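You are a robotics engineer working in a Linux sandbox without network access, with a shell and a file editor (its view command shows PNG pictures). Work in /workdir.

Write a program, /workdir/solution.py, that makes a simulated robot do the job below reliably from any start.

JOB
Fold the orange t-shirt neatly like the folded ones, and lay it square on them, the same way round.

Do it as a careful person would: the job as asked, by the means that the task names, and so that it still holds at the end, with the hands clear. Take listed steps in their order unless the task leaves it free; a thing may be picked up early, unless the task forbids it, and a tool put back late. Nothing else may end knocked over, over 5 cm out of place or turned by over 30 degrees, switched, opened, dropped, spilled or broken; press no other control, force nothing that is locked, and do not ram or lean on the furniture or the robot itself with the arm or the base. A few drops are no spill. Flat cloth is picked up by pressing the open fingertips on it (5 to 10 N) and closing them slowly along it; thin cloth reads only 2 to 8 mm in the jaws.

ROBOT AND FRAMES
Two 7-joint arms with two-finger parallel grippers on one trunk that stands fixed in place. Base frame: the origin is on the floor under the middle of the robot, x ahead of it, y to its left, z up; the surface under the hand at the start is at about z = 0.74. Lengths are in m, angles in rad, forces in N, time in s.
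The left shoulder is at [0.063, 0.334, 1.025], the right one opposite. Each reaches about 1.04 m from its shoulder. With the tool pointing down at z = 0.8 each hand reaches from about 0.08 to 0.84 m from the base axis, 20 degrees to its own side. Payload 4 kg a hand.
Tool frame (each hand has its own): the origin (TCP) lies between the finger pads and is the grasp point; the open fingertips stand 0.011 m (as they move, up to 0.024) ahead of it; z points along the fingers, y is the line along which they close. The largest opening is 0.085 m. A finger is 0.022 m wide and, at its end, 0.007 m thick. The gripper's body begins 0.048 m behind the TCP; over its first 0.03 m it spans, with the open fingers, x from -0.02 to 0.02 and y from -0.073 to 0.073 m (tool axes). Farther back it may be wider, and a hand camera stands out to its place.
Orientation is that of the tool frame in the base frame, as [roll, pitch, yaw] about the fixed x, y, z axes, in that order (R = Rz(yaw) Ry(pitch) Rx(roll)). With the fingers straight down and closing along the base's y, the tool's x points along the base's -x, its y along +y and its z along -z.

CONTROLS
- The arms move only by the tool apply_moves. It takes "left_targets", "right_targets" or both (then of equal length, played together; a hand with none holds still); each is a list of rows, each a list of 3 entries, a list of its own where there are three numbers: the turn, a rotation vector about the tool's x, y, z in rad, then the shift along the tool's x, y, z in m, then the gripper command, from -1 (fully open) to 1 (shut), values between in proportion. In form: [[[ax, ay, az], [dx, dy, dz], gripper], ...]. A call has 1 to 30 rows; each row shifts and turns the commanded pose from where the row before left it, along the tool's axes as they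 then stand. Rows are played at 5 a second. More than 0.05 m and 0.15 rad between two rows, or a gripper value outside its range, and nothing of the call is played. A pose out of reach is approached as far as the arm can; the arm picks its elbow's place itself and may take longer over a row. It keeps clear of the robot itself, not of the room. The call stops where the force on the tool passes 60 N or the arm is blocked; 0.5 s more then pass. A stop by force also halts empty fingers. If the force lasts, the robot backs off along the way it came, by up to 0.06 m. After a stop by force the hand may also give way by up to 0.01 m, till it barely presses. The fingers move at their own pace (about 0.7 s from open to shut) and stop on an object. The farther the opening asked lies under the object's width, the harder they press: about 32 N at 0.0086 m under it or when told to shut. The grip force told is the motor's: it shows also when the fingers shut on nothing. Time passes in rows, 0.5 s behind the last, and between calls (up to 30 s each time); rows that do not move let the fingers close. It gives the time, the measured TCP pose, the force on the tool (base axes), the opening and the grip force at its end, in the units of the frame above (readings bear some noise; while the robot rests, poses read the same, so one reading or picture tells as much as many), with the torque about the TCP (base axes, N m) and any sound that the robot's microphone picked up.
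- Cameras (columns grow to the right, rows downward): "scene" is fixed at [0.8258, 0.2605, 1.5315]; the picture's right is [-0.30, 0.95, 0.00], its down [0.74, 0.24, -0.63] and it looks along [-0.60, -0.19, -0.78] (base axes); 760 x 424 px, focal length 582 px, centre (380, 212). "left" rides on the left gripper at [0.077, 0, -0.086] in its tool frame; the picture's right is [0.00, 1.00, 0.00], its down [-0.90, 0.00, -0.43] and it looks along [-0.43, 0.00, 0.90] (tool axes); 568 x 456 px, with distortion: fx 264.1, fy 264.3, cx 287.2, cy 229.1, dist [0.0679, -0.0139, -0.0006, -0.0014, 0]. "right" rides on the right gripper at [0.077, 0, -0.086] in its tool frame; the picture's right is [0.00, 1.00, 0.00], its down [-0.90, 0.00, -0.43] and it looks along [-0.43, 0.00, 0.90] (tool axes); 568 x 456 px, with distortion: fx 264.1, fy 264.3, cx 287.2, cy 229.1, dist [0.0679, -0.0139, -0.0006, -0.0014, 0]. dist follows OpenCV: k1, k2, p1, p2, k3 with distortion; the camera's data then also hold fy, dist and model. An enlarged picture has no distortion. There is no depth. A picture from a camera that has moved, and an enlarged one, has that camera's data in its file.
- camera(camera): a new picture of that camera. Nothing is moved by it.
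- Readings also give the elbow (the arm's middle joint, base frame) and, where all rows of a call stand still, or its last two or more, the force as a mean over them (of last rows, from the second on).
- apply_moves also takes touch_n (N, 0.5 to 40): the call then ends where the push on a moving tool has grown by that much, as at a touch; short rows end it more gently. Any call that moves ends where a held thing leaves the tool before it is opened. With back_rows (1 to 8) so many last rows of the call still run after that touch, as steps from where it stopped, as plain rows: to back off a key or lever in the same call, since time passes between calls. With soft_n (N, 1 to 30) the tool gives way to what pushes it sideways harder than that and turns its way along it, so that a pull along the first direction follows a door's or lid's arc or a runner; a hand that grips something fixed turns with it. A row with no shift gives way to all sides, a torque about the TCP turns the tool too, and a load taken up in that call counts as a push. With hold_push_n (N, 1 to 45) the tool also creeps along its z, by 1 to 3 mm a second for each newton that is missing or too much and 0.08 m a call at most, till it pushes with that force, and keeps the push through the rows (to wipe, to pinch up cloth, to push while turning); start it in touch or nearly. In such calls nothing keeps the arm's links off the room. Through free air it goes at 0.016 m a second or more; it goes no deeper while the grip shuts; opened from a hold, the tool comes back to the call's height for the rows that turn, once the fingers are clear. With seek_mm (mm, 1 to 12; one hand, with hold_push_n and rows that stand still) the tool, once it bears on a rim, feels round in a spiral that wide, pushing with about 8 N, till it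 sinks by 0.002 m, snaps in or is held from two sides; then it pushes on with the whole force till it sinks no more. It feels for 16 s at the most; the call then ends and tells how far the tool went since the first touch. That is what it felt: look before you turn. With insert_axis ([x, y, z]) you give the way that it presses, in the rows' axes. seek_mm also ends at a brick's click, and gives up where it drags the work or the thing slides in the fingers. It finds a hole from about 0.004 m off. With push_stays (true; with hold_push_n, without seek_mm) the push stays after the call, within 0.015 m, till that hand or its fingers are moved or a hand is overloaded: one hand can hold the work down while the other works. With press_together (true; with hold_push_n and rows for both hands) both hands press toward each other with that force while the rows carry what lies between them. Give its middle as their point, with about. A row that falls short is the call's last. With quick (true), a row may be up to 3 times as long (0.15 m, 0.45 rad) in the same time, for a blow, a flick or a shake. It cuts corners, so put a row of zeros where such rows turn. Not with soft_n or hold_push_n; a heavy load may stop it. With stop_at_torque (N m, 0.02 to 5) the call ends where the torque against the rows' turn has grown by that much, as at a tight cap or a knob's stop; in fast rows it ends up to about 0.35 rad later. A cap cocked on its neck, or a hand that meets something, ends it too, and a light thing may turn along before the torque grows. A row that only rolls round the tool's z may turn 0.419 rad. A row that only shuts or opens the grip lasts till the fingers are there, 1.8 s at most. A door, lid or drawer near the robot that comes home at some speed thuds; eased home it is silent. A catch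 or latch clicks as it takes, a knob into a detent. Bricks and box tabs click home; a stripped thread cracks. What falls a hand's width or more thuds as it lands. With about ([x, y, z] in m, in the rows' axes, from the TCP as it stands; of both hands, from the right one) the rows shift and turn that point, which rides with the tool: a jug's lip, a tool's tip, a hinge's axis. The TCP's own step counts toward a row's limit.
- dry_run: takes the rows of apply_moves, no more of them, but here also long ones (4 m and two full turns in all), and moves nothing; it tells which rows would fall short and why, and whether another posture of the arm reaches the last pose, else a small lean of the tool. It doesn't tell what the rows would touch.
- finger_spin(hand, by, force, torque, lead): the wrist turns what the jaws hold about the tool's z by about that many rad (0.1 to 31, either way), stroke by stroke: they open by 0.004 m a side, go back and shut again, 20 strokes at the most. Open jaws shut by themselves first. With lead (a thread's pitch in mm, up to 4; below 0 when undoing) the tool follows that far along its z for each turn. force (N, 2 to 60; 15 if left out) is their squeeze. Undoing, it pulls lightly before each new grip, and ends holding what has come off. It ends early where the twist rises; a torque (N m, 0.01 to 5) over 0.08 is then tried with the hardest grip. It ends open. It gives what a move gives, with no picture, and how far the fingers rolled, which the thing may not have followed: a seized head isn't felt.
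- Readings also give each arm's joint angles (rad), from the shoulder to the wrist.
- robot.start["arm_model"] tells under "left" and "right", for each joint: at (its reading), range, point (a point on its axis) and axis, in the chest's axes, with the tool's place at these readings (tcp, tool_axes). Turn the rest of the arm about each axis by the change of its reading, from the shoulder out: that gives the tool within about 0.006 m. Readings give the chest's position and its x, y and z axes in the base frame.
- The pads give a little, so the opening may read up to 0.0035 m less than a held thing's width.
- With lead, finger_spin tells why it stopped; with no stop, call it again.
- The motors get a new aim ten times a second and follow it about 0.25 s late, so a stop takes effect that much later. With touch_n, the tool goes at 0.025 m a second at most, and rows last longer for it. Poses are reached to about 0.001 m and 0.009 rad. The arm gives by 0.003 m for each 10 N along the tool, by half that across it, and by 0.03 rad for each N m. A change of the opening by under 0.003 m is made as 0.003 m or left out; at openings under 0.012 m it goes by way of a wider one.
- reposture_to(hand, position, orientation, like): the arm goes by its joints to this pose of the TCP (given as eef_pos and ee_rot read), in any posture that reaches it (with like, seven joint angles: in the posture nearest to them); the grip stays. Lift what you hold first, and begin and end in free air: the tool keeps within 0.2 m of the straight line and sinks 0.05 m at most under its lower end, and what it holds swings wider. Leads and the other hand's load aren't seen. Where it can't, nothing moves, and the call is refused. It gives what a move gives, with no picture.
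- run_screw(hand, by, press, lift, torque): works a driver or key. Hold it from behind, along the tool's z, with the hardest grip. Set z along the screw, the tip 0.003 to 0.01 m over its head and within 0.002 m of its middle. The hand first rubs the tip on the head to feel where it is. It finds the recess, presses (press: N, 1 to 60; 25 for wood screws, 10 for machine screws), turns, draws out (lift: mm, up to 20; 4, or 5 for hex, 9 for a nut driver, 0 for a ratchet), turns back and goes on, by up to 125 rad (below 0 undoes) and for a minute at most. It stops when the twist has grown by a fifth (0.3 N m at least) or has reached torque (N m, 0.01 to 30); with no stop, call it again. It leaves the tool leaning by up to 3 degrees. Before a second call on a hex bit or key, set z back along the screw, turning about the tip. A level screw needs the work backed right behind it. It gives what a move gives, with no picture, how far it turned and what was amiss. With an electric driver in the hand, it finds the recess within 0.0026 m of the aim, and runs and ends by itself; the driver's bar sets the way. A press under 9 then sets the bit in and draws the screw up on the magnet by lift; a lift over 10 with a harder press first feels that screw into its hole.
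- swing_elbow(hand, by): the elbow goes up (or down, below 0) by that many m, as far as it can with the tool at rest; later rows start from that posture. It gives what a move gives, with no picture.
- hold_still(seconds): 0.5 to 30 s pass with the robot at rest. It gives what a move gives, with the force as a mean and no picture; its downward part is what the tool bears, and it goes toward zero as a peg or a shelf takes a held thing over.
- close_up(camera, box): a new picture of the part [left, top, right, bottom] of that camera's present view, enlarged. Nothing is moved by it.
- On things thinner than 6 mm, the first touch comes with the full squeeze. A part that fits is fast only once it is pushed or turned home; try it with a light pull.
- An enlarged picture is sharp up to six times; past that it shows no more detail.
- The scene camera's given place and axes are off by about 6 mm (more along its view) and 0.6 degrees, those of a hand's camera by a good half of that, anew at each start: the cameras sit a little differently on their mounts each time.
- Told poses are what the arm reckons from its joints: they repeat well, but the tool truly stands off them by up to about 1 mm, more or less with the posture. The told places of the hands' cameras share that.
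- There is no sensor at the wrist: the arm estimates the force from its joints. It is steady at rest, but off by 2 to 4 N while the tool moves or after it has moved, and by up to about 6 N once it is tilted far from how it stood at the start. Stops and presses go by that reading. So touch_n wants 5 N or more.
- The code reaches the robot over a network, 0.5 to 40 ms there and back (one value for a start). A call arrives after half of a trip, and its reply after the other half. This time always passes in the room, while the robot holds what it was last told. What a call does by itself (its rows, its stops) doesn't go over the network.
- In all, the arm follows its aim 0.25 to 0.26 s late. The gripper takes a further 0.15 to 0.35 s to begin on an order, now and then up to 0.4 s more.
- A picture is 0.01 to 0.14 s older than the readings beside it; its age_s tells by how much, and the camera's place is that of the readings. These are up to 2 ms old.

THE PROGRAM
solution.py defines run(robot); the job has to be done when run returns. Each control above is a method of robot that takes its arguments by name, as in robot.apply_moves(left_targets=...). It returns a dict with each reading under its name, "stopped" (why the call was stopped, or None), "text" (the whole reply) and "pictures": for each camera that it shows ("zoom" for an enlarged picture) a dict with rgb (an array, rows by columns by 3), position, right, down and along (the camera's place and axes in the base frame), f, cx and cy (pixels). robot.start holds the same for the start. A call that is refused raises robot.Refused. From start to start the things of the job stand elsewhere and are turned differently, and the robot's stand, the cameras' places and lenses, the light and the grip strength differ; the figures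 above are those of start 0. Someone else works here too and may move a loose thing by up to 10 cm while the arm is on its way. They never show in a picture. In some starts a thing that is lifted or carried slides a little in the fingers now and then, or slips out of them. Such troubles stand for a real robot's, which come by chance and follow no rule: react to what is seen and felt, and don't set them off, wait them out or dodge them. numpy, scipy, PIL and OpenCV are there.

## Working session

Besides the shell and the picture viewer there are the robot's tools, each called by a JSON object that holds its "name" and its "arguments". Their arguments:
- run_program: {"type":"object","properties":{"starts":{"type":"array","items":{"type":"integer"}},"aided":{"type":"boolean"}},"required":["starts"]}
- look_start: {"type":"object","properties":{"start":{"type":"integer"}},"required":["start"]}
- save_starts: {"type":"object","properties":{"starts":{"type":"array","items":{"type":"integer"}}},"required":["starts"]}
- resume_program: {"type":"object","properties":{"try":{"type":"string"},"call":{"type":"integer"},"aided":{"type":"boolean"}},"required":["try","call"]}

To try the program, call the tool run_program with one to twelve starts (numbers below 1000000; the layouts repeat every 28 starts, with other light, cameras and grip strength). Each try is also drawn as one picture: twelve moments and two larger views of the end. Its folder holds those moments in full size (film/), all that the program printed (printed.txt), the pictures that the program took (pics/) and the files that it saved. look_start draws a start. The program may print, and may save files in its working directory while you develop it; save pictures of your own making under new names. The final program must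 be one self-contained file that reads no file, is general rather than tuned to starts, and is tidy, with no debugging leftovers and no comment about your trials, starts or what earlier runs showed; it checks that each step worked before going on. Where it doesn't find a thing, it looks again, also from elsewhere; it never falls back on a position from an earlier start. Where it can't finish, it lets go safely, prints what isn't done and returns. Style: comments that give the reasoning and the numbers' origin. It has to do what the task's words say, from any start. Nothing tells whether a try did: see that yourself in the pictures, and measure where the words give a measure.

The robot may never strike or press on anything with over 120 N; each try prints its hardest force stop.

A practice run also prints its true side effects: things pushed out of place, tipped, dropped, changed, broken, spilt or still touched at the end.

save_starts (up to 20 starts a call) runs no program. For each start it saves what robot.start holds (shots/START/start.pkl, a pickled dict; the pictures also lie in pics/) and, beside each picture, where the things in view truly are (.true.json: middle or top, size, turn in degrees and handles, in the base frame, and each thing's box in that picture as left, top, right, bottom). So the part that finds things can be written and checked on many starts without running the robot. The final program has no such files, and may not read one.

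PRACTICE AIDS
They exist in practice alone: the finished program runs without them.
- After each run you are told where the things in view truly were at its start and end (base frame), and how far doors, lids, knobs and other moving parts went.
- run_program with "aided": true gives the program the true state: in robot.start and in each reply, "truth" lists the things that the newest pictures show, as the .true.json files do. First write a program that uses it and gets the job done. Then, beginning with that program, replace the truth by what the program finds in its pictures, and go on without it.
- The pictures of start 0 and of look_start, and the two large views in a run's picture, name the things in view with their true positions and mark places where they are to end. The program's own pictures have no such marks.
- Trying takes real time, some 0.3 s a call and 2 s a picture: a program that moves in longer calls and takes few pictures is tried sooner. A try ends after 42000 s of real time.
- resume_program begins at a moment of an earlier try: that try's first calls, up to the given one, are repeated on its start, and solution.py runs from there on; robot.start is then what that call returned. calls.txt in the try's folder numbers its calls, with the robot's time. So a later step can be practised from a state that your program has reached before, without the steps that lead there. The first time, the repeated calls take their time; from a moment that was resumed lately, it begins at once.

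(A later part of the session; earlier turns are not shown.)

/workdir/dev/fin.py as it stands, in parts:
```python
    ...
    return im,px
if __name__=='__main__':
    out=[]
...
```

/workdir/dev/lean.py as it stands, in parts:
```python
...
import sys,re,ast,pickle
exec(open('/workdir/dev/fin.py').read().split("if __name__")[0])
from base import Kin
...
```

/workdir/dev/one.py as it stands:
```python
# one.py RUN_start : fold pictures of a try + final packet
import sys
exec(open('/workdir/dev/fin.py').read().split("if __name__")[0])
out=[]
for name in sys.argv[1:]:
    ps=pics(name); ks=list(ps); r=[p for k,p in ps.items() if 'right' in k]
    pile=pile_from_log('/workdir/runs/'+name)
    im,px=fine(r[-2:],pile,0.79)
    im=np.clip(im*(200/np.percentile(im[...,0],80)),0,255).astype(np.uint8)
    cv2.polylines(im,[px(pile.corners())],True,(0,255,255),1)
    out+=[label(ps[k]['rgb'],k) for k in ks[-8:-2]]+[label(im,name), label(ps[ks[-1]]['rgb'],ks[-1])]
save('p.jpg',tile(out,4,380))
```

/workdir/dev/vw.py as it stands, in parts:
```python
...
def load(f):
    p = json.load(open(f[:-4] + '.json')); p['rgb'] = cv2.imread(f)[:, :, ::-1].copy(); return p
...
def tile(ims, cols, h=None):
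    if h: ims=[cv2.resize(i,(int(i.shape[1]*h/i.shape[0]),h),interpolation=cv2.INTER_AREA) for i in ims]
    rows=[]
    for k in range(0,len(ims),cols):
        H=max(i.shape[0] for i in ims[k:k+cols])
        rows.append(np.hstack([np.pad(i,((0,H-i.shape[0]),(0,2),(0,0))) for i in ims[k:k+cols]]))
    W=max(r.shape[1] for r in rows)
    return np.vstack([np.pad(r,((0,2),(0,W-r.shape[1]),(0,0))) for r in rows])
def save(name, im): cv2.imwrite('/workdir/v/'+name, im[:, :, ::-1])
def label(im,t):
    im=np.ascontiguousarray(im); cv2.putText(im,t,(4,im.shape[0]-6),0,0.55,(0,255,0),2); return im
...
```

View /workdir/v/p.jpg

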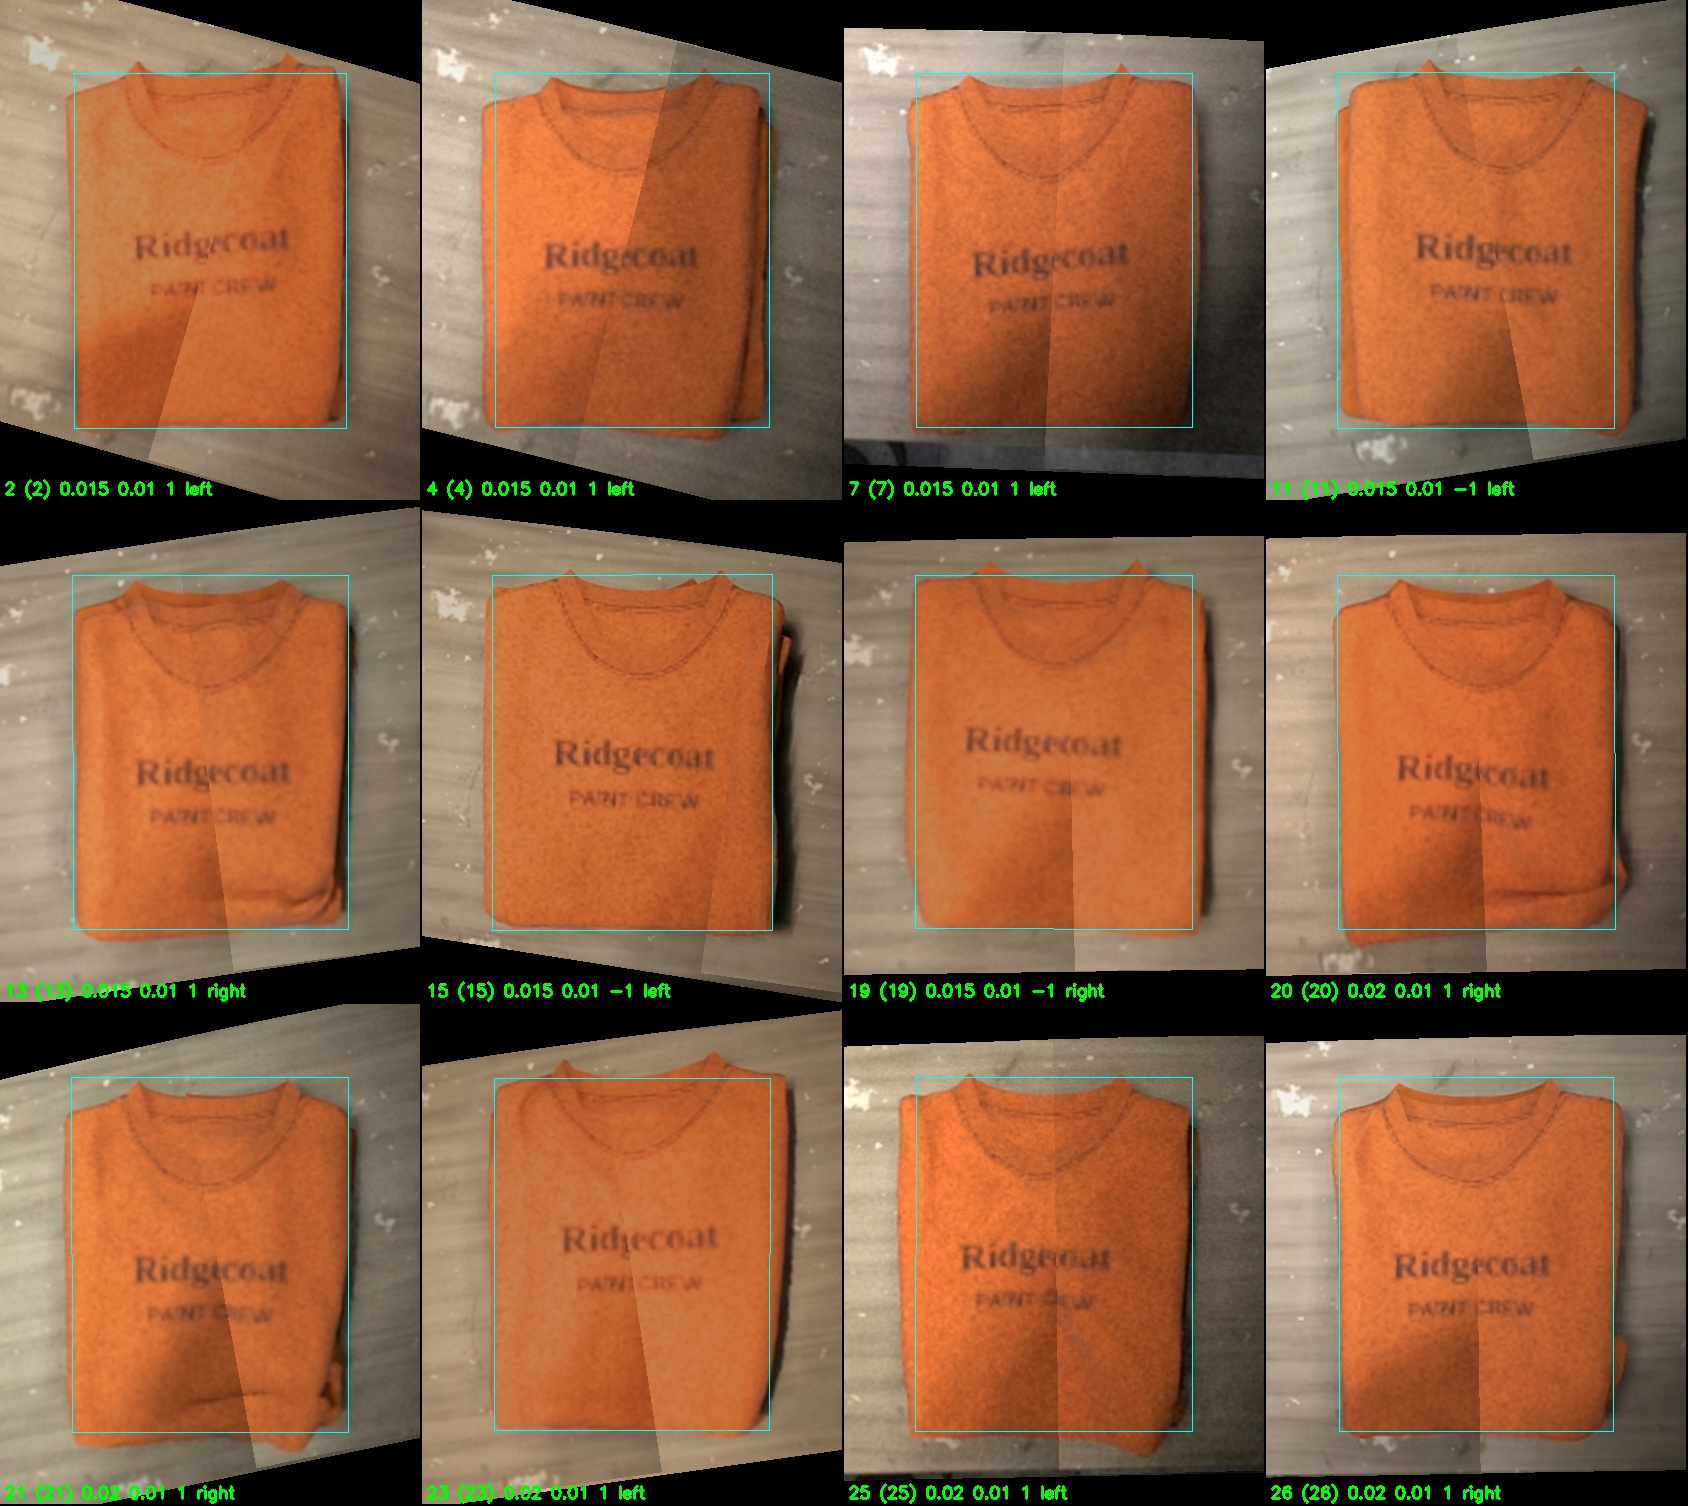

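```bash
cd /workdir; python dev/one.py 030_start20 030_start21
```

```text
(no output)
```

View /workdir/v/p.jpg

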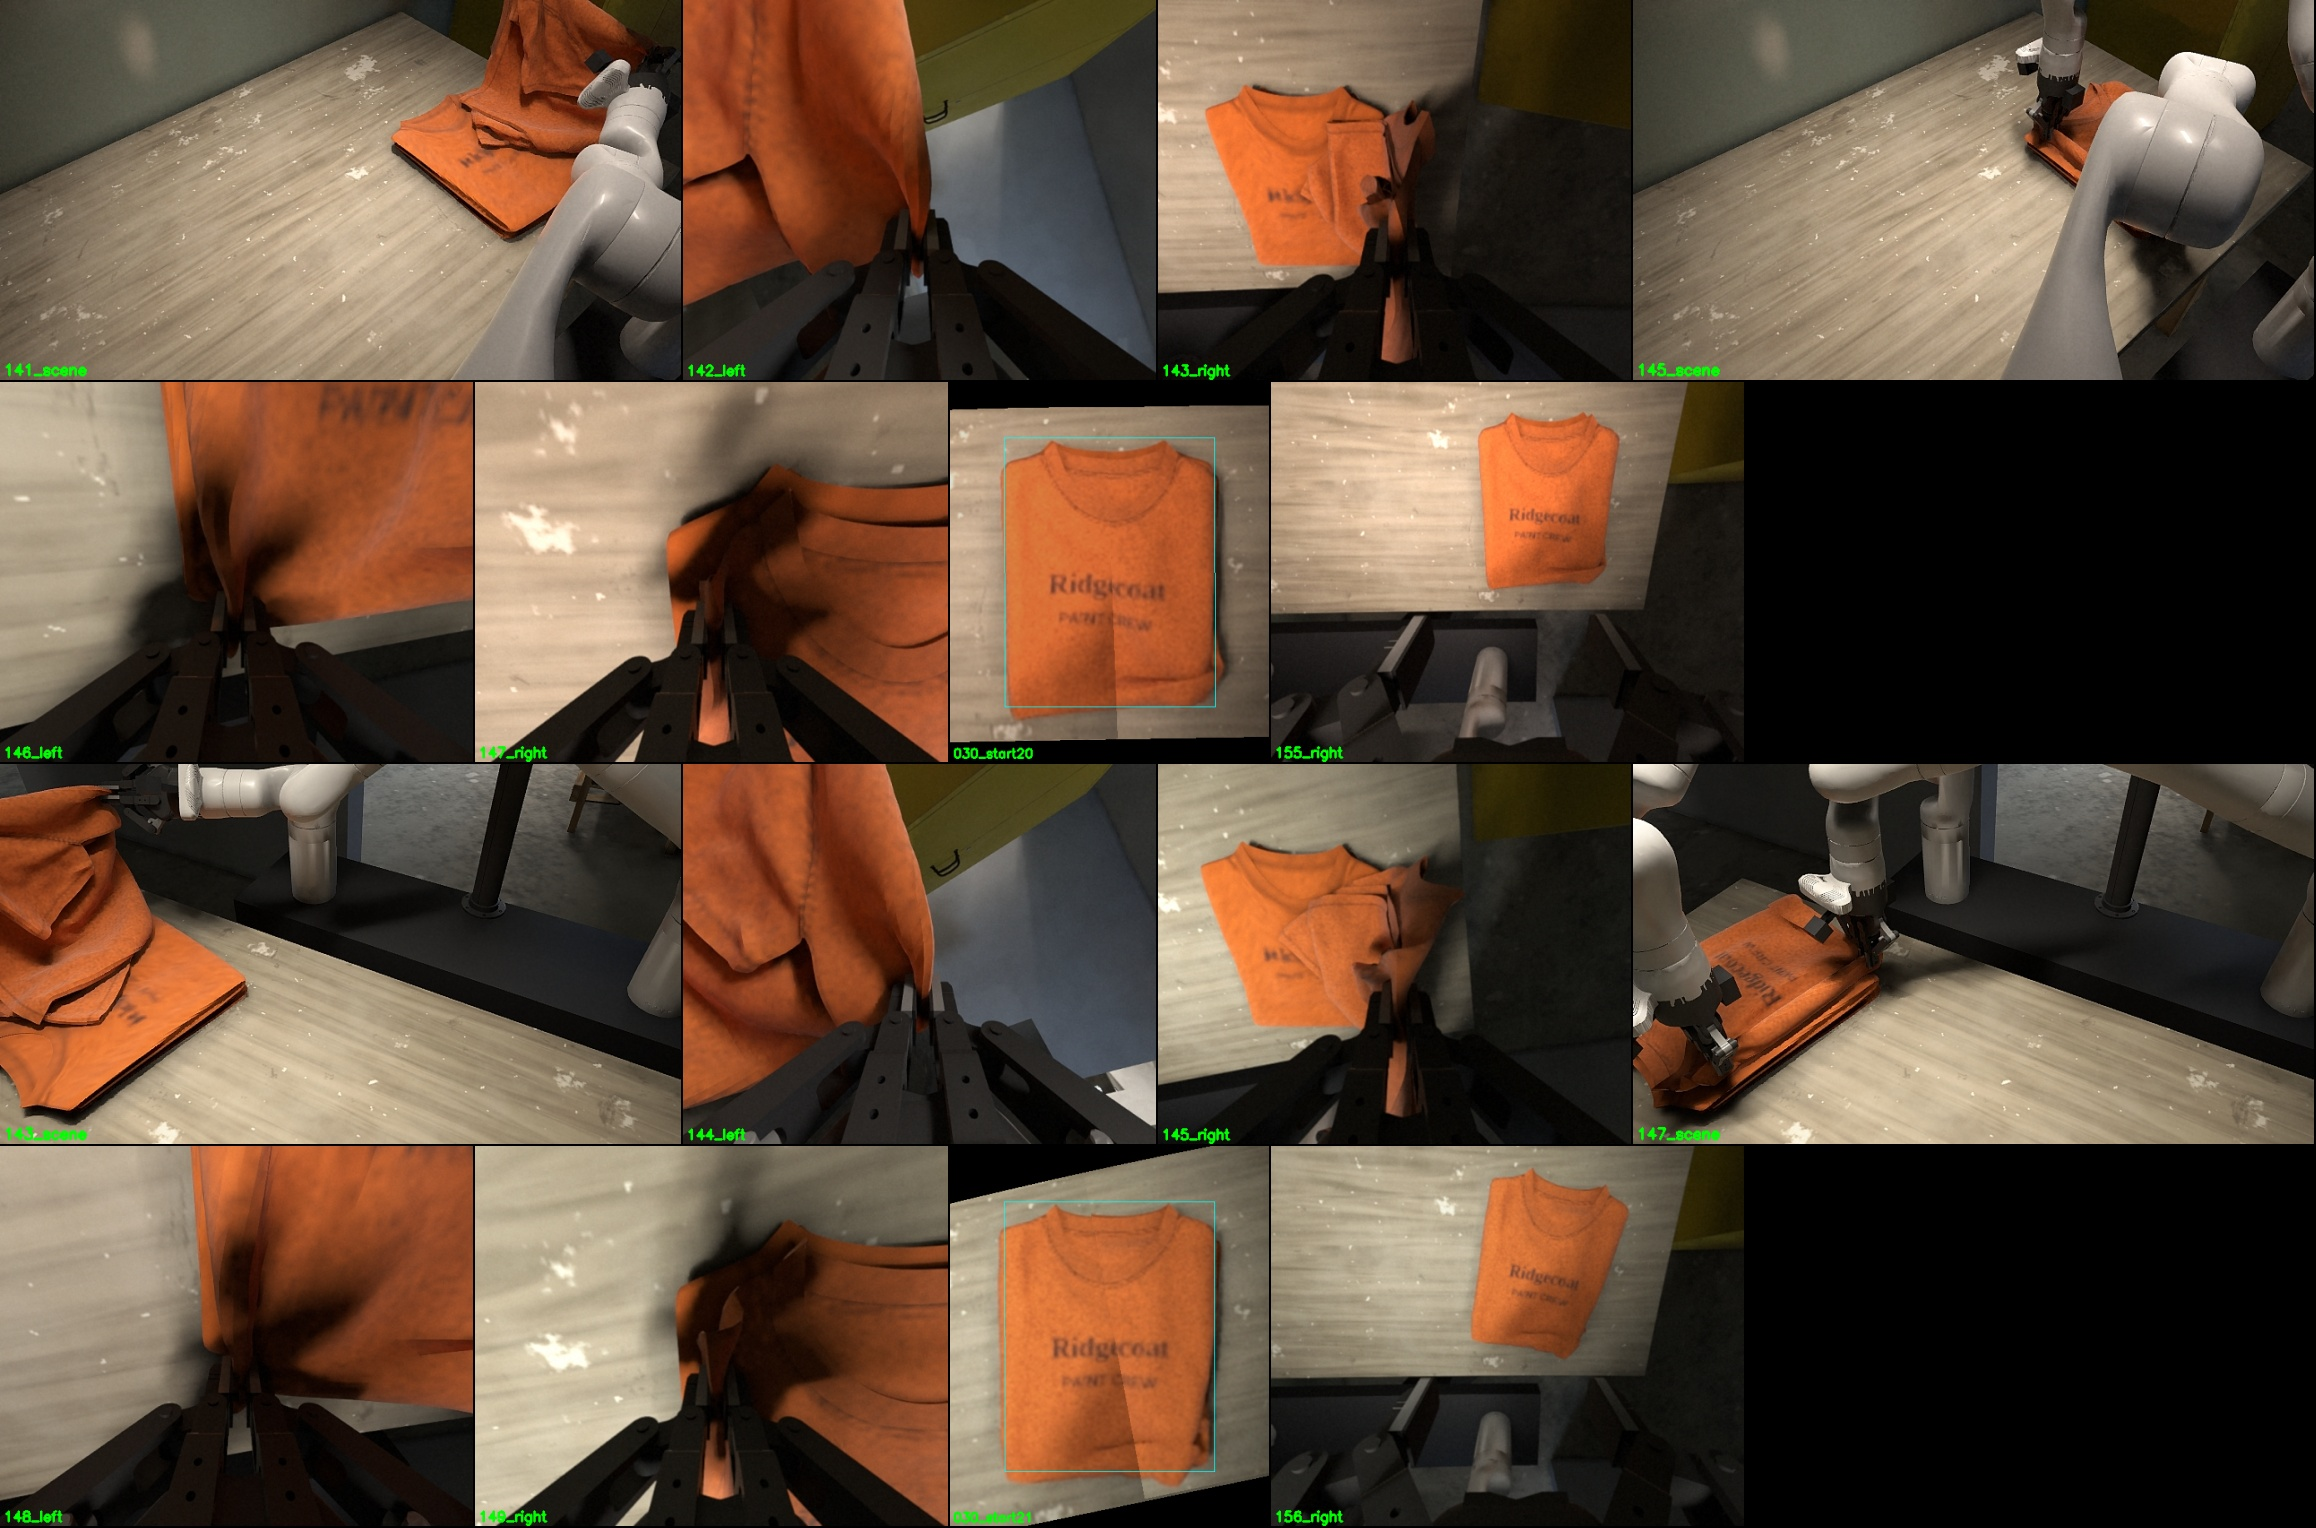

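```bash
cd /workdir; cat > dev/hang.py <<'E'
# hang.py RUN camera leg(0..2) starts
import sys
exec(open('/workdir/dev/fin.py').read().split("if __name__")[0])
out=[]
for s in sys.argv[4:]:
    fs=sorted(glob.glob(f'/workdir/runs/{sys.argv[1]}_start{s}/pics/*.png'))
    sc=[i for i,f in enumerate(fs) if 'scene' in f][-3:]
    for leg in sys.argv[3].split(','):
      for cam in sys.argv[2].split(','):
        f=fs[sc[int(leg)]+['scene','left','right'].index(cam)]
        im=load(f)['rgb']; im=np.clip((im/255.)**0.7*270,0,255).astype(np.uint8)
        out.append(label(im,f'{s} leg{leg} {cam}'))
save('p.jpg',tile(out,int(os.environ.get('C',3)),int(os.environ.get('H',424))))
E
python dev/hang.py 030 scene 0 13 20 21 26 2 4 7 23 25 11 15 19
```

```text
(no output)
```

View /workdir/v/p.jpg

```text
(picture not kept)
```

```bash
cd /workdir; python dev/hm.py 030; for s in 2 4 7 11 13 15 19 20 21 23 25 26; do echo -n "$s "; grep -o "'top_z': [0-9.]*" runs/030_start$s/log.txt | tail -1 | tr '\n' ' '; grep -E "grasps" runs/030_start$s/log.txt | tail -1 | tr '\n' ' '; awk '/>> fold_onto_pile/{f=1} f' runs/030_start$s/log.txt | grep -E "^#.*apply" | grep -o "w=0.00[0-9]*" | head -6 | tr '\n' ' '; grep option runs/030_start$s/log.txt | tail -1 | awk '{print $(NF-2),$(NF-1),$NF}'; done
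```

```text
2 'top_z': 0.82    grasps {'left': ([0.665, 0.222], -1, 0, 0.0), 'right': ([0.408, 0.228], -1, 3, 0.0)} w=0.0071 w=0.008 w=0.0067 w=0.0076 w=0.0067 w=0.0076 0.364 -1.3 0.342
4 'top_z': 0.825    grasps {'left': ([0.572, 0.217], 0, 0, 0.0), 'right': ([0.307, 0.217], 0, 0, 0.0)} w=0.0072 w=0.0068 w=0.0068 w=0.0064 w=0.0068 w=0.0064 0.357 0.0 0.33
7 'top_z': 0.815    grasps {'left': ([0.68, 0.172], 0, 0, 0.0), 'right': ([0.415, 0.172], 0, 3, 0.0)} w=0.0067 w=0.0065 w=0.0065 w=0.0065 w=0.0067 w=0.0065 0.357 0.0 0.333
11 'top_z': 0.812    grasps {'left': ([0.706, 0.165], -1, 0, 0.0), 'right': ([0.449, 0.168], 5, 18, 0.0)} w=0.0084 w=0.0067 w=0.0084 w=0.0067 w=0.008 w=0.0067 0.365 -0.6 0.323
13 'top_z': 0.827    grasps {'right': ([0.687, 0.204], 6, 30, 0.0), 'left': ([0.421, 0.206], 0, 12, 0.0)} w=0.0067 w=0.0064 w=0.0064 w=0.0064 w=0.0064 w=0.0064 0.35 -0.5 0.323
15 'top_z': 0.817    grasps {'left': ([0.673, 0.264], 0, 0, 0.0), 'right': ([0.41, 0.262], 12, 3, 0.0)} w=0.009 w=0.0067 w=0.009 w=0.0067 w=0.009 w=0.0067 0.359 0.5 0.332
19 'top_z': 0.82    grasps {'right': ([0.544, 0.216], 0, 12, 0.0), 'left': ([0.293, 0.216], 0, 0, 0.0)} w=0.0071 w=0.0065 w=0.0071 w=0.0065 w=0.0071 w=0.0065 0.371 0.0 0.339
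20 'top_z': 0.83    grasps {'right': ([0.582, 0.072], 0, 0, 0.0), 'left': ([0.32, 0.074], 0, 0, 0.0)} w=0.0068 w=0.0068 w=0.0065 w=0.0068 w=0.0065 w=0.0068 0.359 -0.4 0.327
21 'top_z': 0.838    grasps {'right': ([0.562, 0.13], 0, 0, 0.0), 'left': ([0.303, 0.13], 0, 0, 0.0)} w=0.0071 w=0.0068 w=0.0068 w=0.0068 w=0.0068 w=0.0068 0.364 0.0 0.336
23 'top_z': 0.831    grasps {'left': ([0.572, 0.203], 0, 0, 0.0), 'right': ([0.313, 0.203], 0, 0, 0.0)} w=0.0071 w=0.0071 w=0.0071 w=0.0071 w=0.0071 w=0.0071 0.363 0.0 0.343
25 'top_z': 0.831    grasps {'left': ([0.681, 0.258], 0, 0, 0.0), 'right': ([0.419, 0.258], 24, 21, 0.0)} w=0.0068 w=0.0071 w=0.0068 w=0.0071 w=0.0068 w=0.0071 0.36 0.0 0.331
26 'top_z': 0.819    grasps {'right': ([0.678, 0.079], 0, 12, 0.0), 'left': ([0.415, 0.079], 0, 0, 0.0)} w=0.0063 w=0.0073 w=0.0063 w=0.0073 w=0.0063 w=0.0073 0.359 0.0 0.333
```

View /workdir/v/p.jpg

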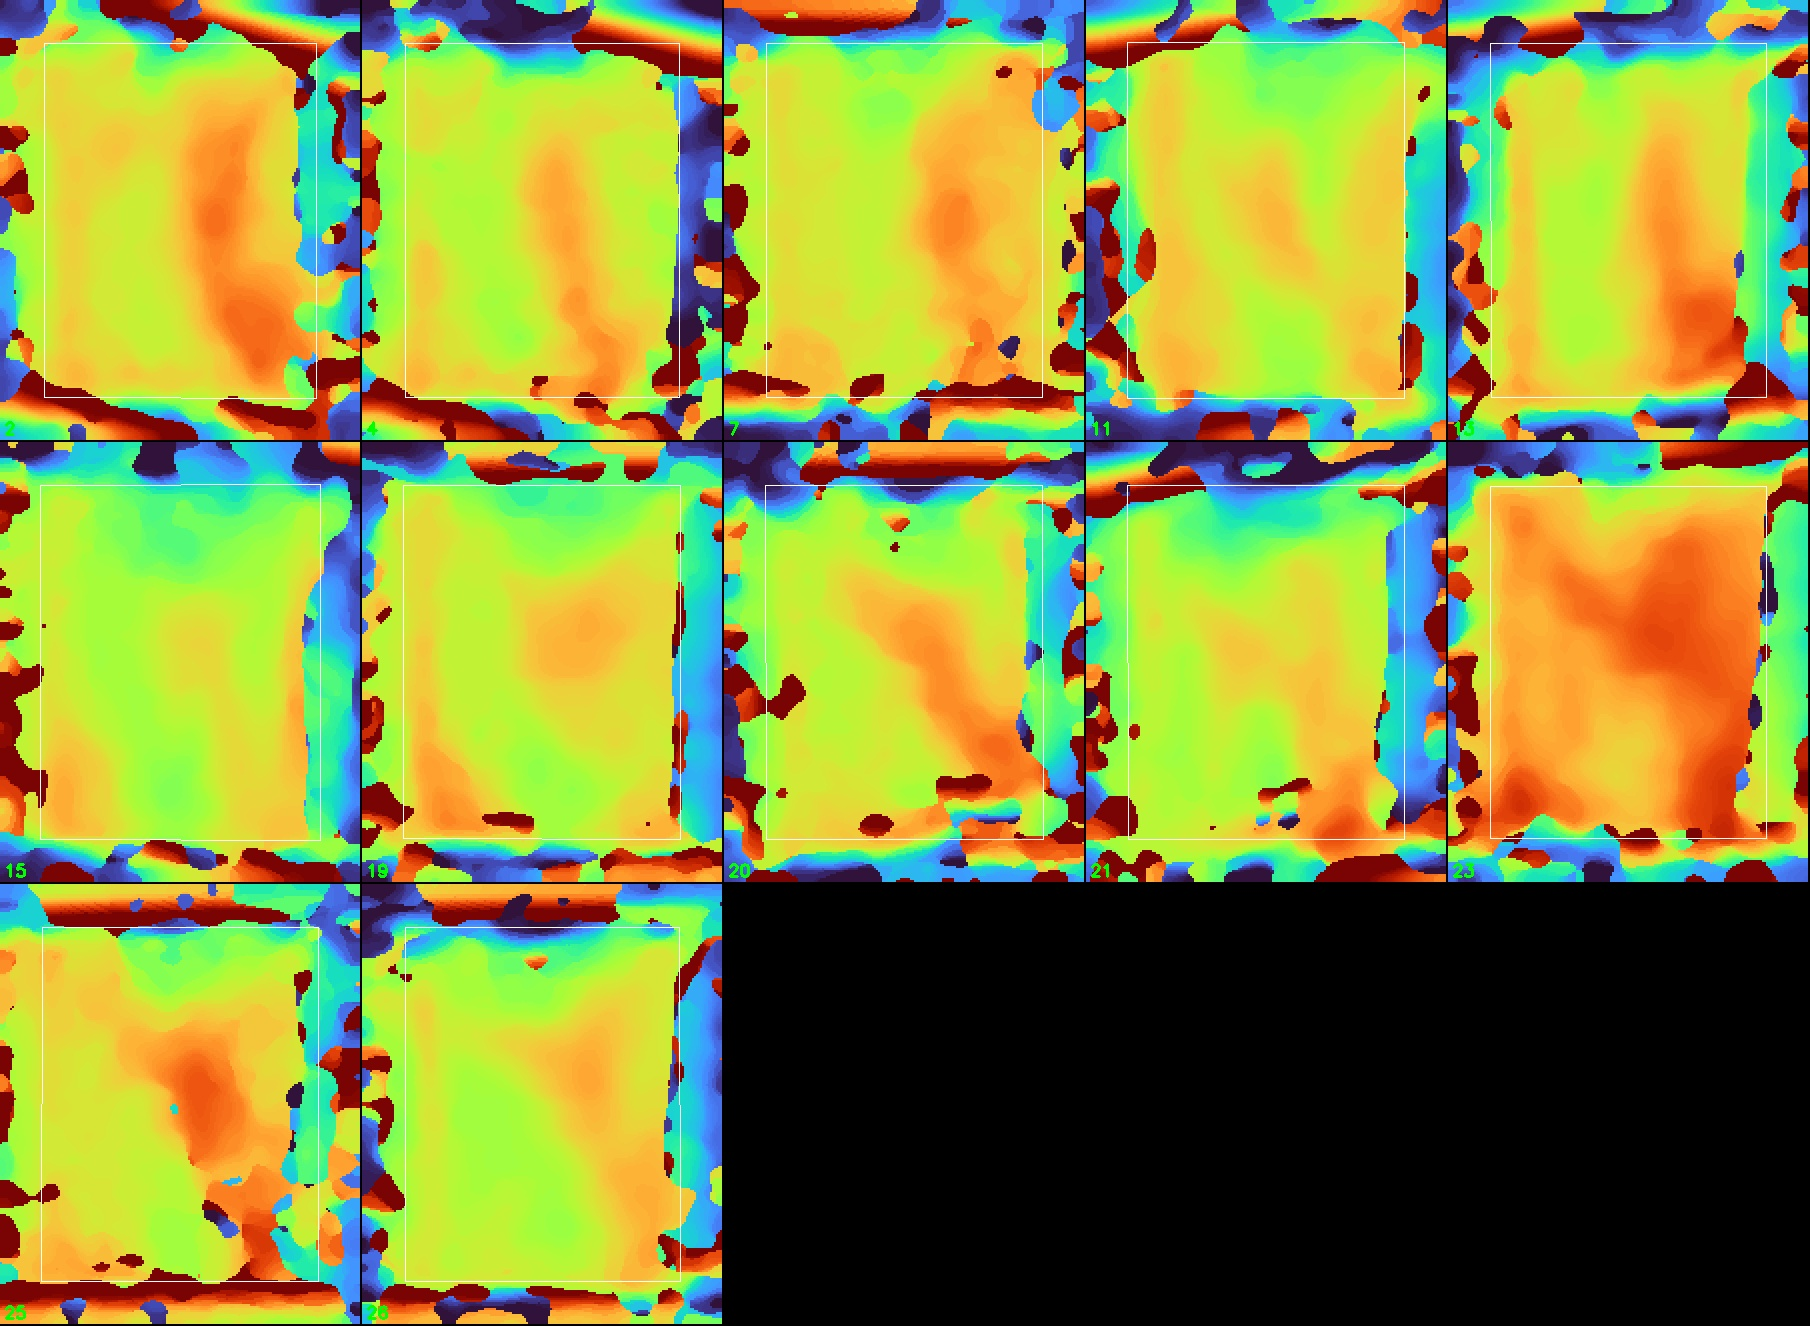

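```bash
cd /workdir/dev; wc -l src/*.py; cat src/a_head.py src/b_arms.py
```

```text
   68 src/a_head.py
  211 src/b_arms.py
  234 src/c_see.py
  513 src/d_job.py
 1026 total
"""Fold the orange t-shirt like those on the pile and lay it on them.

The cloth is too soft to be flipped over by an edge, and a pinch takes only its top sheets,
so every step lets gravity do the shaping:
 1. Hang the heap by its two outermost tips, the sleeves, and lay it out to bare the hem.
 2. Hang it by the hem corners and lay it flat, print up, collar away from the robot.
 3. Lift it where it is to fold across, and lay it down doubled, with its lower half underneath.
 4. Lift it by its left fold line, so that the left flap hangs behind the body, and lower it
    onto the pile in a zigzag: the right flap goes down first, then the body over both flaps.
All places come from the hand cameras, whose pictures are projected onto the table's plane.
Lengths are in m; angles in degrees, except in the rows sent to the robot.
"""
from itertools import product

import cv2
import numpy as np
from scipy import ndimage
from scipy.spatial.transform import Rotation

HANDS = ("left", "right")
SIDE = {"left": 1, "right": -1}
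UP = np.array([0.0, 0.0, 1.0])

# From the robot's description.
TABLE = 0.74
FULL_OPENING = 0.085
TIP_AHEAD, TIP_HALF_WIDTH = 0.024, 0.011            # the shut fingertips, from the TCP
CAMERA_PLACE = np.array([0.077, 0.0, -0.086])       # tool frame
CAMERA_TILT = 25.5                                  # its view is turned so far from the fingers
SHOULDER = {"left": np.array([0.063, 0.334, 1.025]), "right": np.array([0.063, -0.334, 1.025])}
POST = np.array([-0.04, 0.0])                       # the trunk's upright, as the scene camera shows it
UPPER_ARM, FOREARM, WRIST_TO_TCP = 0.421, 0.314, 0.311      # distances in its arm model
EASY_SPAN = UPPER_ARM + FOREARM - 0.03              # shoulder to wrist, with the elbow still bent
# Corners of the gripper's body and of a 9 cm wide camera housing, in the tool frame.
HAND_CORNERS = np.array([[x, side * y, z] for side in (-1, 1) for x, y, z in
                         ((0.02, 0.073, -0.048), (-0.02, 0.073, -0.048), (0.095, 0.045, -0.07))])


class Trouble(Exception):
    """A step did not work; the text says what was seen or felt."""


def unit(vector):
    return np.asarray(vector, float) / np.linalg.norm(vector)


def direction(azimuth):
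    return np.array([np.cos(np.radians(azimuth)), np.sin(np.radians(azimuth))])


def azimuth_of(vector):
    return float(np.degrees(np.arctan2(vector[1], vector[0])))


class Frame:
    """Axes on the table: `ahead` points the way of the collar, `left` across it."""

    def __init__(self, origin, heading):
        self.origin, self.heading = np.asarray(origin, float), float(heading)
        self.ahead, self.left = direction(heading), direction(heading + 90)

    def point(self, ahead, left):
        return self.origin + np.multiply.outer(ahead, self.ahead) + np.multiply.outer(left, self.left)

    def local(self, points):
        offset = np.asarray(points) - self.origin
        return offset @ self.ahead, offset @ self.left


# ---------------------------------------------------------------- poses that the arms can reach

def tilt(lean, toward):
    """The turn that swings downward fingers by `lean` toward an azimuth."""
    return Rotation.from_rotvec([*direction(toward - 90) * lean, 0], degrees=True).as_matrix()


def spin(angle):
    return Rotation.from_euler("z", angle, degrees=True).as_matrix()


def tool(yaw, lean=0.0):
    """Fingers down, camera on the side of azimuth `yaw`; they close across that azimuth.
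    A lean toward the camera's side keeps both fingertips level."""
    down = Rotation.from_euler("xyz", [180, 0, yaw], degrees=True).as_matrix()
    return tilt(lean, yaw) @ down


def bearing(hand, point):
    return azimuth_of(np.asarray(point)[:2] - SHOULDER[hand][:2])


def tip_pose(xy, z, turn):
    """The TCP pose that puts the lowest corner of the fingertips at (xy, z)."""
    tip = TIP_AHEAD * turn[:, 2] - TIP_HALF_WIDTH * np.clip(turn[2, 0] / 0.25, -1, 1) * turn[:, 0]
    lowest = TIP_AHEAD * turn[2, 2] - TIP_HALF_WIDTH * abs(turn[2, 0])
    return np.array([xy[0] - tip[0], xy[1] - tip[1], z - lowest]), turn


def arm_joints(hand, position, turn):
    """Shoulder, elbow and wrist at a TCP pose, with the elbow up."""
    shoulder, wrist = SHOULDER[hand], position - WRIST_TO_TCP * turn[:, 2]
    span, along = np.linalg.norm(wrist - shoulder), unit(wrist - shoulder)
    cosine = min(1.0, (UPPER_ARM ** 2 + span ** 2 - FOREARM ** 2) / (2 * UPPER_ARM * span))
    raised = np.sqrt(1 - cosine ** 2) * unit(UP - along[2] * along + 1e-9)
    return shoulder, shoulder + UPPER_ARM * (cosine * along + raised), wrist


def arm_points(hand, position, turn):
    """Points along an arm, from the foot of its column to the gripper's body."""
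    chain = np.array([SHOULDER[hand] - 0.25 * UP, *arm_joints(hand, position, turn), position - 0.1 * turn[:, 2]])
    return np.linspace(chain[:-1], chain[1:], 8).reshape(-1, 3)


def strain(hand, position, turn, other=None):
    """How far a pose lies outside the arm's easy range; 0 inside it. The wrist can be 0.245 to
    0.735 from the shoulder and bend by 2.04 rad; near those limits rows fall short.
    Links are 0.09 thick, so their axes keep 0.15 from the post and 0.125 from `other`, the other arm's points."""
    shoulder, elbow, wrist = arm_joints(hand, position, turn)
    span = np.linalg.norm(wrist - shoulder)
    bend = np.arccos(np.clip(unit(wrist - elbow) @ turn[:, 2], -1, 1))
    points = arm_points(hand, position, turn)
    from_post = np.linalg.norm(points[:, :2] - POST, axis=1).min()
    from_other = np.inf if other is None else np.linalg.norm(points[:, None] - other, axis=2).min()
    return max(0.0, span - EASY_SPAN, 0.28 - span, 0.2 * (bend - 1.85), 0.15 - from_post, 0.125 - from_other)


def carry_pose(hand, xy, z, turn, floor=TABLE, other=None):
    """Fingertips at (xy, z), leaning from `turn` no more than the reach asks for, and raised
    where the leaning body or camera would come within 10 mm of the floor."""
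    toward = np.clip(bearing(hand, xy), -70, 70)
    best = None
    for lean in sorted(range(-30, 91, 2), key=abs):
        position, leaning = tip_pose(xy, z, tilt(lean, toward) @ turn)
        position[2] = max(position[2], floor + 0.01 - (HAND_CORNERS @ leaning[2]).min())
        excess = strain(hand, position, leaning, other)
        if best is None or excess < best[0]:
            best = excess, position, leaning
        if excess == 0:
            break
    return best[1:]


def hover_pose(hand, xy, z, turn, other=None):
    """Fingertips at height z over xy, or drawn back toward the shoulder till the arm is at ease."""
    poses = [tip_pose(xy - back * direction(bearing(hand, xy)), z, turn) for back in np.arange(0, 0.3, 0.02)]
    return min(poses, key=lambda pose: strain(hand, *pose, other))


class Grasp:
    """How a hand pinches at a place on the table: with the yaw asked for, or as near it as the reach
    and `other`, the other arm's points, allow."""

    def __init__(self, hand, xy, yaw, other=None):
        self.xy = np.asarray(xy, float)
        # Leaning back by more than 18 degrees brings the camera down to the table. Half a turn
        # closes the same way, so it costs little; the last joint allows 150 degrees each way.
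        options = sorted((((change + 90) % 180 - 90) ** 2 + 0.1 * change ** 2 + 0.5 * lean ** 2, change, lean)
                         for change in range(-180, 180, 6) for lean in range(-18, 61, 3)
                         if abs(yaw + change - bearing(hand, xy)) < 150)
        self.excess = np.inf
        for awkward, change, lean in options:
            turn = tool(yaw + change, lean)
            excess = strain(hand, *tip_pose(xy, TABLE + (0.03 if other is None else 0.06), turn), other)
            if excess < self.excess:
                self.excess, self.yaw, self.lean, self.turn = excess, yaw + change, lean, turn
                self.cost = excess + 2e-5 * awkward     # 30 degrees of yaw weigh as 0.02 of strain
            if excess == 0:
                break

    def pose(self, height, shift=0.0):
        """`height` over the place, and `shift` along the fingers' width."""
        return tip_pose(self.xy + shift * direction(self.yaw), TABLE + height, self.turn)


def view_pose(hand, target):
    """A pose whose camera looks at `target` from 0.56 over the table, as steeply as the reach allows.
    The middle of the picture's clear part lies 16.5 degrees above the camera's axis."""
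    above, easy = np.array([*target, TABLE + 0.56]), SHOULDER[hand] + [0.35, 0, 0.2]
    for share in np.linspace(0, 1, 21):
        eye = above + share * (easy - above)
        turn = tool(0, CAMERA_TILT - 16.5 + np.degrees(np.arctan2(target[0] - eye[0], eye[2] - TABLE)))
        if strain(hand, eye - turn @ CAMERA_PLACE, turn) == 0:
            break
    return eye - turn @ CAMERA_PLACE, turn


# ---------------------------------------------------------------- moving

class Arms:
    """Plays paths given in the base frame. A stop on a path maps each moving hand to
    (position, turn) or (position, turn, opening)."""

    ROW_SHIFT, ROW_TURN = 0.045, 0.135      # a tenth under what a row may do

    def __init__(self, robot):
        self.robot, self.reading = robot, robot.start
        self.aim = {hand: (*self.measured(hand), FULL_OPENING) for hand in HANDS}

    def measured(self, hand):
        return (np.array(self.reading[hand + "_eef_pos"], float),
                Rotation.from_euler("xyz", self.reading[hand + "_ee_rot"]).as_matrix())

    def miss(self, stop):
        """The largest distance of a hand from a stop, a radian counting as 0.15 m."""
        gaps = []
        for hand, pose in stop.items():
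            position, turn = self.measured(hand)
            gaps += [np.linalg.norm(pose[0] - position), 0.15 * Rotation.from_matrix(turn.T @ pose[1]).magnitude()]
        return max(gaps)

    def holds(self, hand):
        """Shut on nothing the jaws read 0; one sheet of this cloth reads about 2 mm."""
        return self.aim[hand][2] == 0 and self.reading[hand + "_gripper_width"] > 0.0008

    def track(self, stops, step):
        """The stops with as many poses between them as the rows' limits need."""
        last = {hand: self.aim[hand] for hand in stops[0]}
        poses = []
        for stop in stops:
            goal = {hand: (*stop[hand], last[hand][2])[:3] for hand in last}
            turns = {hand: Rotation.from_matrix(last[hand][1].T @ goal[hand][1]).as_rotvec() for hand in last}
            count = int(max(max(np.linalg.norm(goal[hand][0] - last[hand][0]) / step,
                                np.linalg.norm(turns[hand]) / self.ROW_TURN) for hand in last)) + 1
            for share in np.arange(1, count + 1) / count:
                poses.append({hand: ((1 - share) * position + share * goal[hand][0],
                                     turn @ Rotation.from_rotvec(share * turns[hand]).as_matrix(),
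                                     (1 - share) * opening + share * goal[hand][2])
                              for hand, (position, turn, opening) in last.items()})
            last = goal
        return poses

    def go(self, *stops, step=ROW_SHIFT):
        """Play a path in calls of 30 rows. A row that falls short ends its call, and the robot then
        counts from where the hand is; so each call is reckoned from the measured poses."""
        poses, shortfalls = self.track(stops, step), 0
        while poses:
            part, targets = poses[:30], {}
            for hand in part[0]:
                chain = [self.aim[hand]] + [pose[hand] for pose in part]
                targets[hand + "_targets"] = [
                    [Rotation.from_matrix(turn.T @ goal_turn).as_rotvec().tolist(), (turn.T @ (goal - position)).tolist(),
                     float(np.clip(1 - 2 * opening / FULL_OPENING, -1, 1))]
                    for (position, turn, _), (goal, goal_turn, opening) in zip(chain, chain[1:])]
            self.reading = self.robot.apply_moves(**targets, quick=step > self.ROW_SHIFT)
            short = bool(self.reading["stopped"]) or self.miss(part[-1]) > 0.012
            row = int(np.argmin([self.miss(pose) for pose in part])) if short else len(part) - 1
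            for hand in part[0]:
                self.aim[hand] = (*self.measured(hand), part[row][hand][2])
            shortfalls += short
            if self.reading["stopped"] or shortfalls > 5:
                raise Trouble(self.reading["stopped"] or "the arms cannot follow the path")
            rest = poses[row + 1 + short:]      # without the row that could not be reached
            poses = self.track(rest, step) if rest else []

    def unwind(self, hand, position, turn):
        """Rows let the elbow and wrist wind up over time, while `strain` reckons with the elbow up.
        So an arm that has left its plain posture, or has far to turn, goes to the pose by its joints."""
        joints = self.reading[hand + "_joint angles"]
        swing = Rotation.from_matrix(self.aim[hand][1].T @ turn).magnitude()
        if -0.7 < joints[2] < 0.3 and abs(joints[4]) < 1.2 and swing < 2.2:     # above 0 the elbow turns inward
            return
        toward = bearing(hand, position)
        first, last = -SIDE[hand] * np.radians([toward, (azimuth_of(turn[:, 0]) - toward + 180) % 360 - 180])
        try:
            self.reading = self.robot.reposture_to(
                hand=hand, position=position.tolist(), orientation=Rotation.from_matrix(turn).as_euler("xyz").tolist(),
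                like=[first, 0.4, 0.0, 1.4, 0.0, 1.3, last])
            self.aim[hand] = (*self.measured(hand), self.aim[hand][2])
        except self.robot.Refused:
            pass                        # it stays as it is, and rows take it on from there

    def travel(self, hand, position, turn, opening=FULL_OPENING):
        """Take an empty hand through free air."""
        self.unwind(hand, position, turn)
        self.go({hand: (position, turn, opening)})

    def picture(self, hand):
        return self.robot.camera(camera=hand)["pictures"][hand]
```

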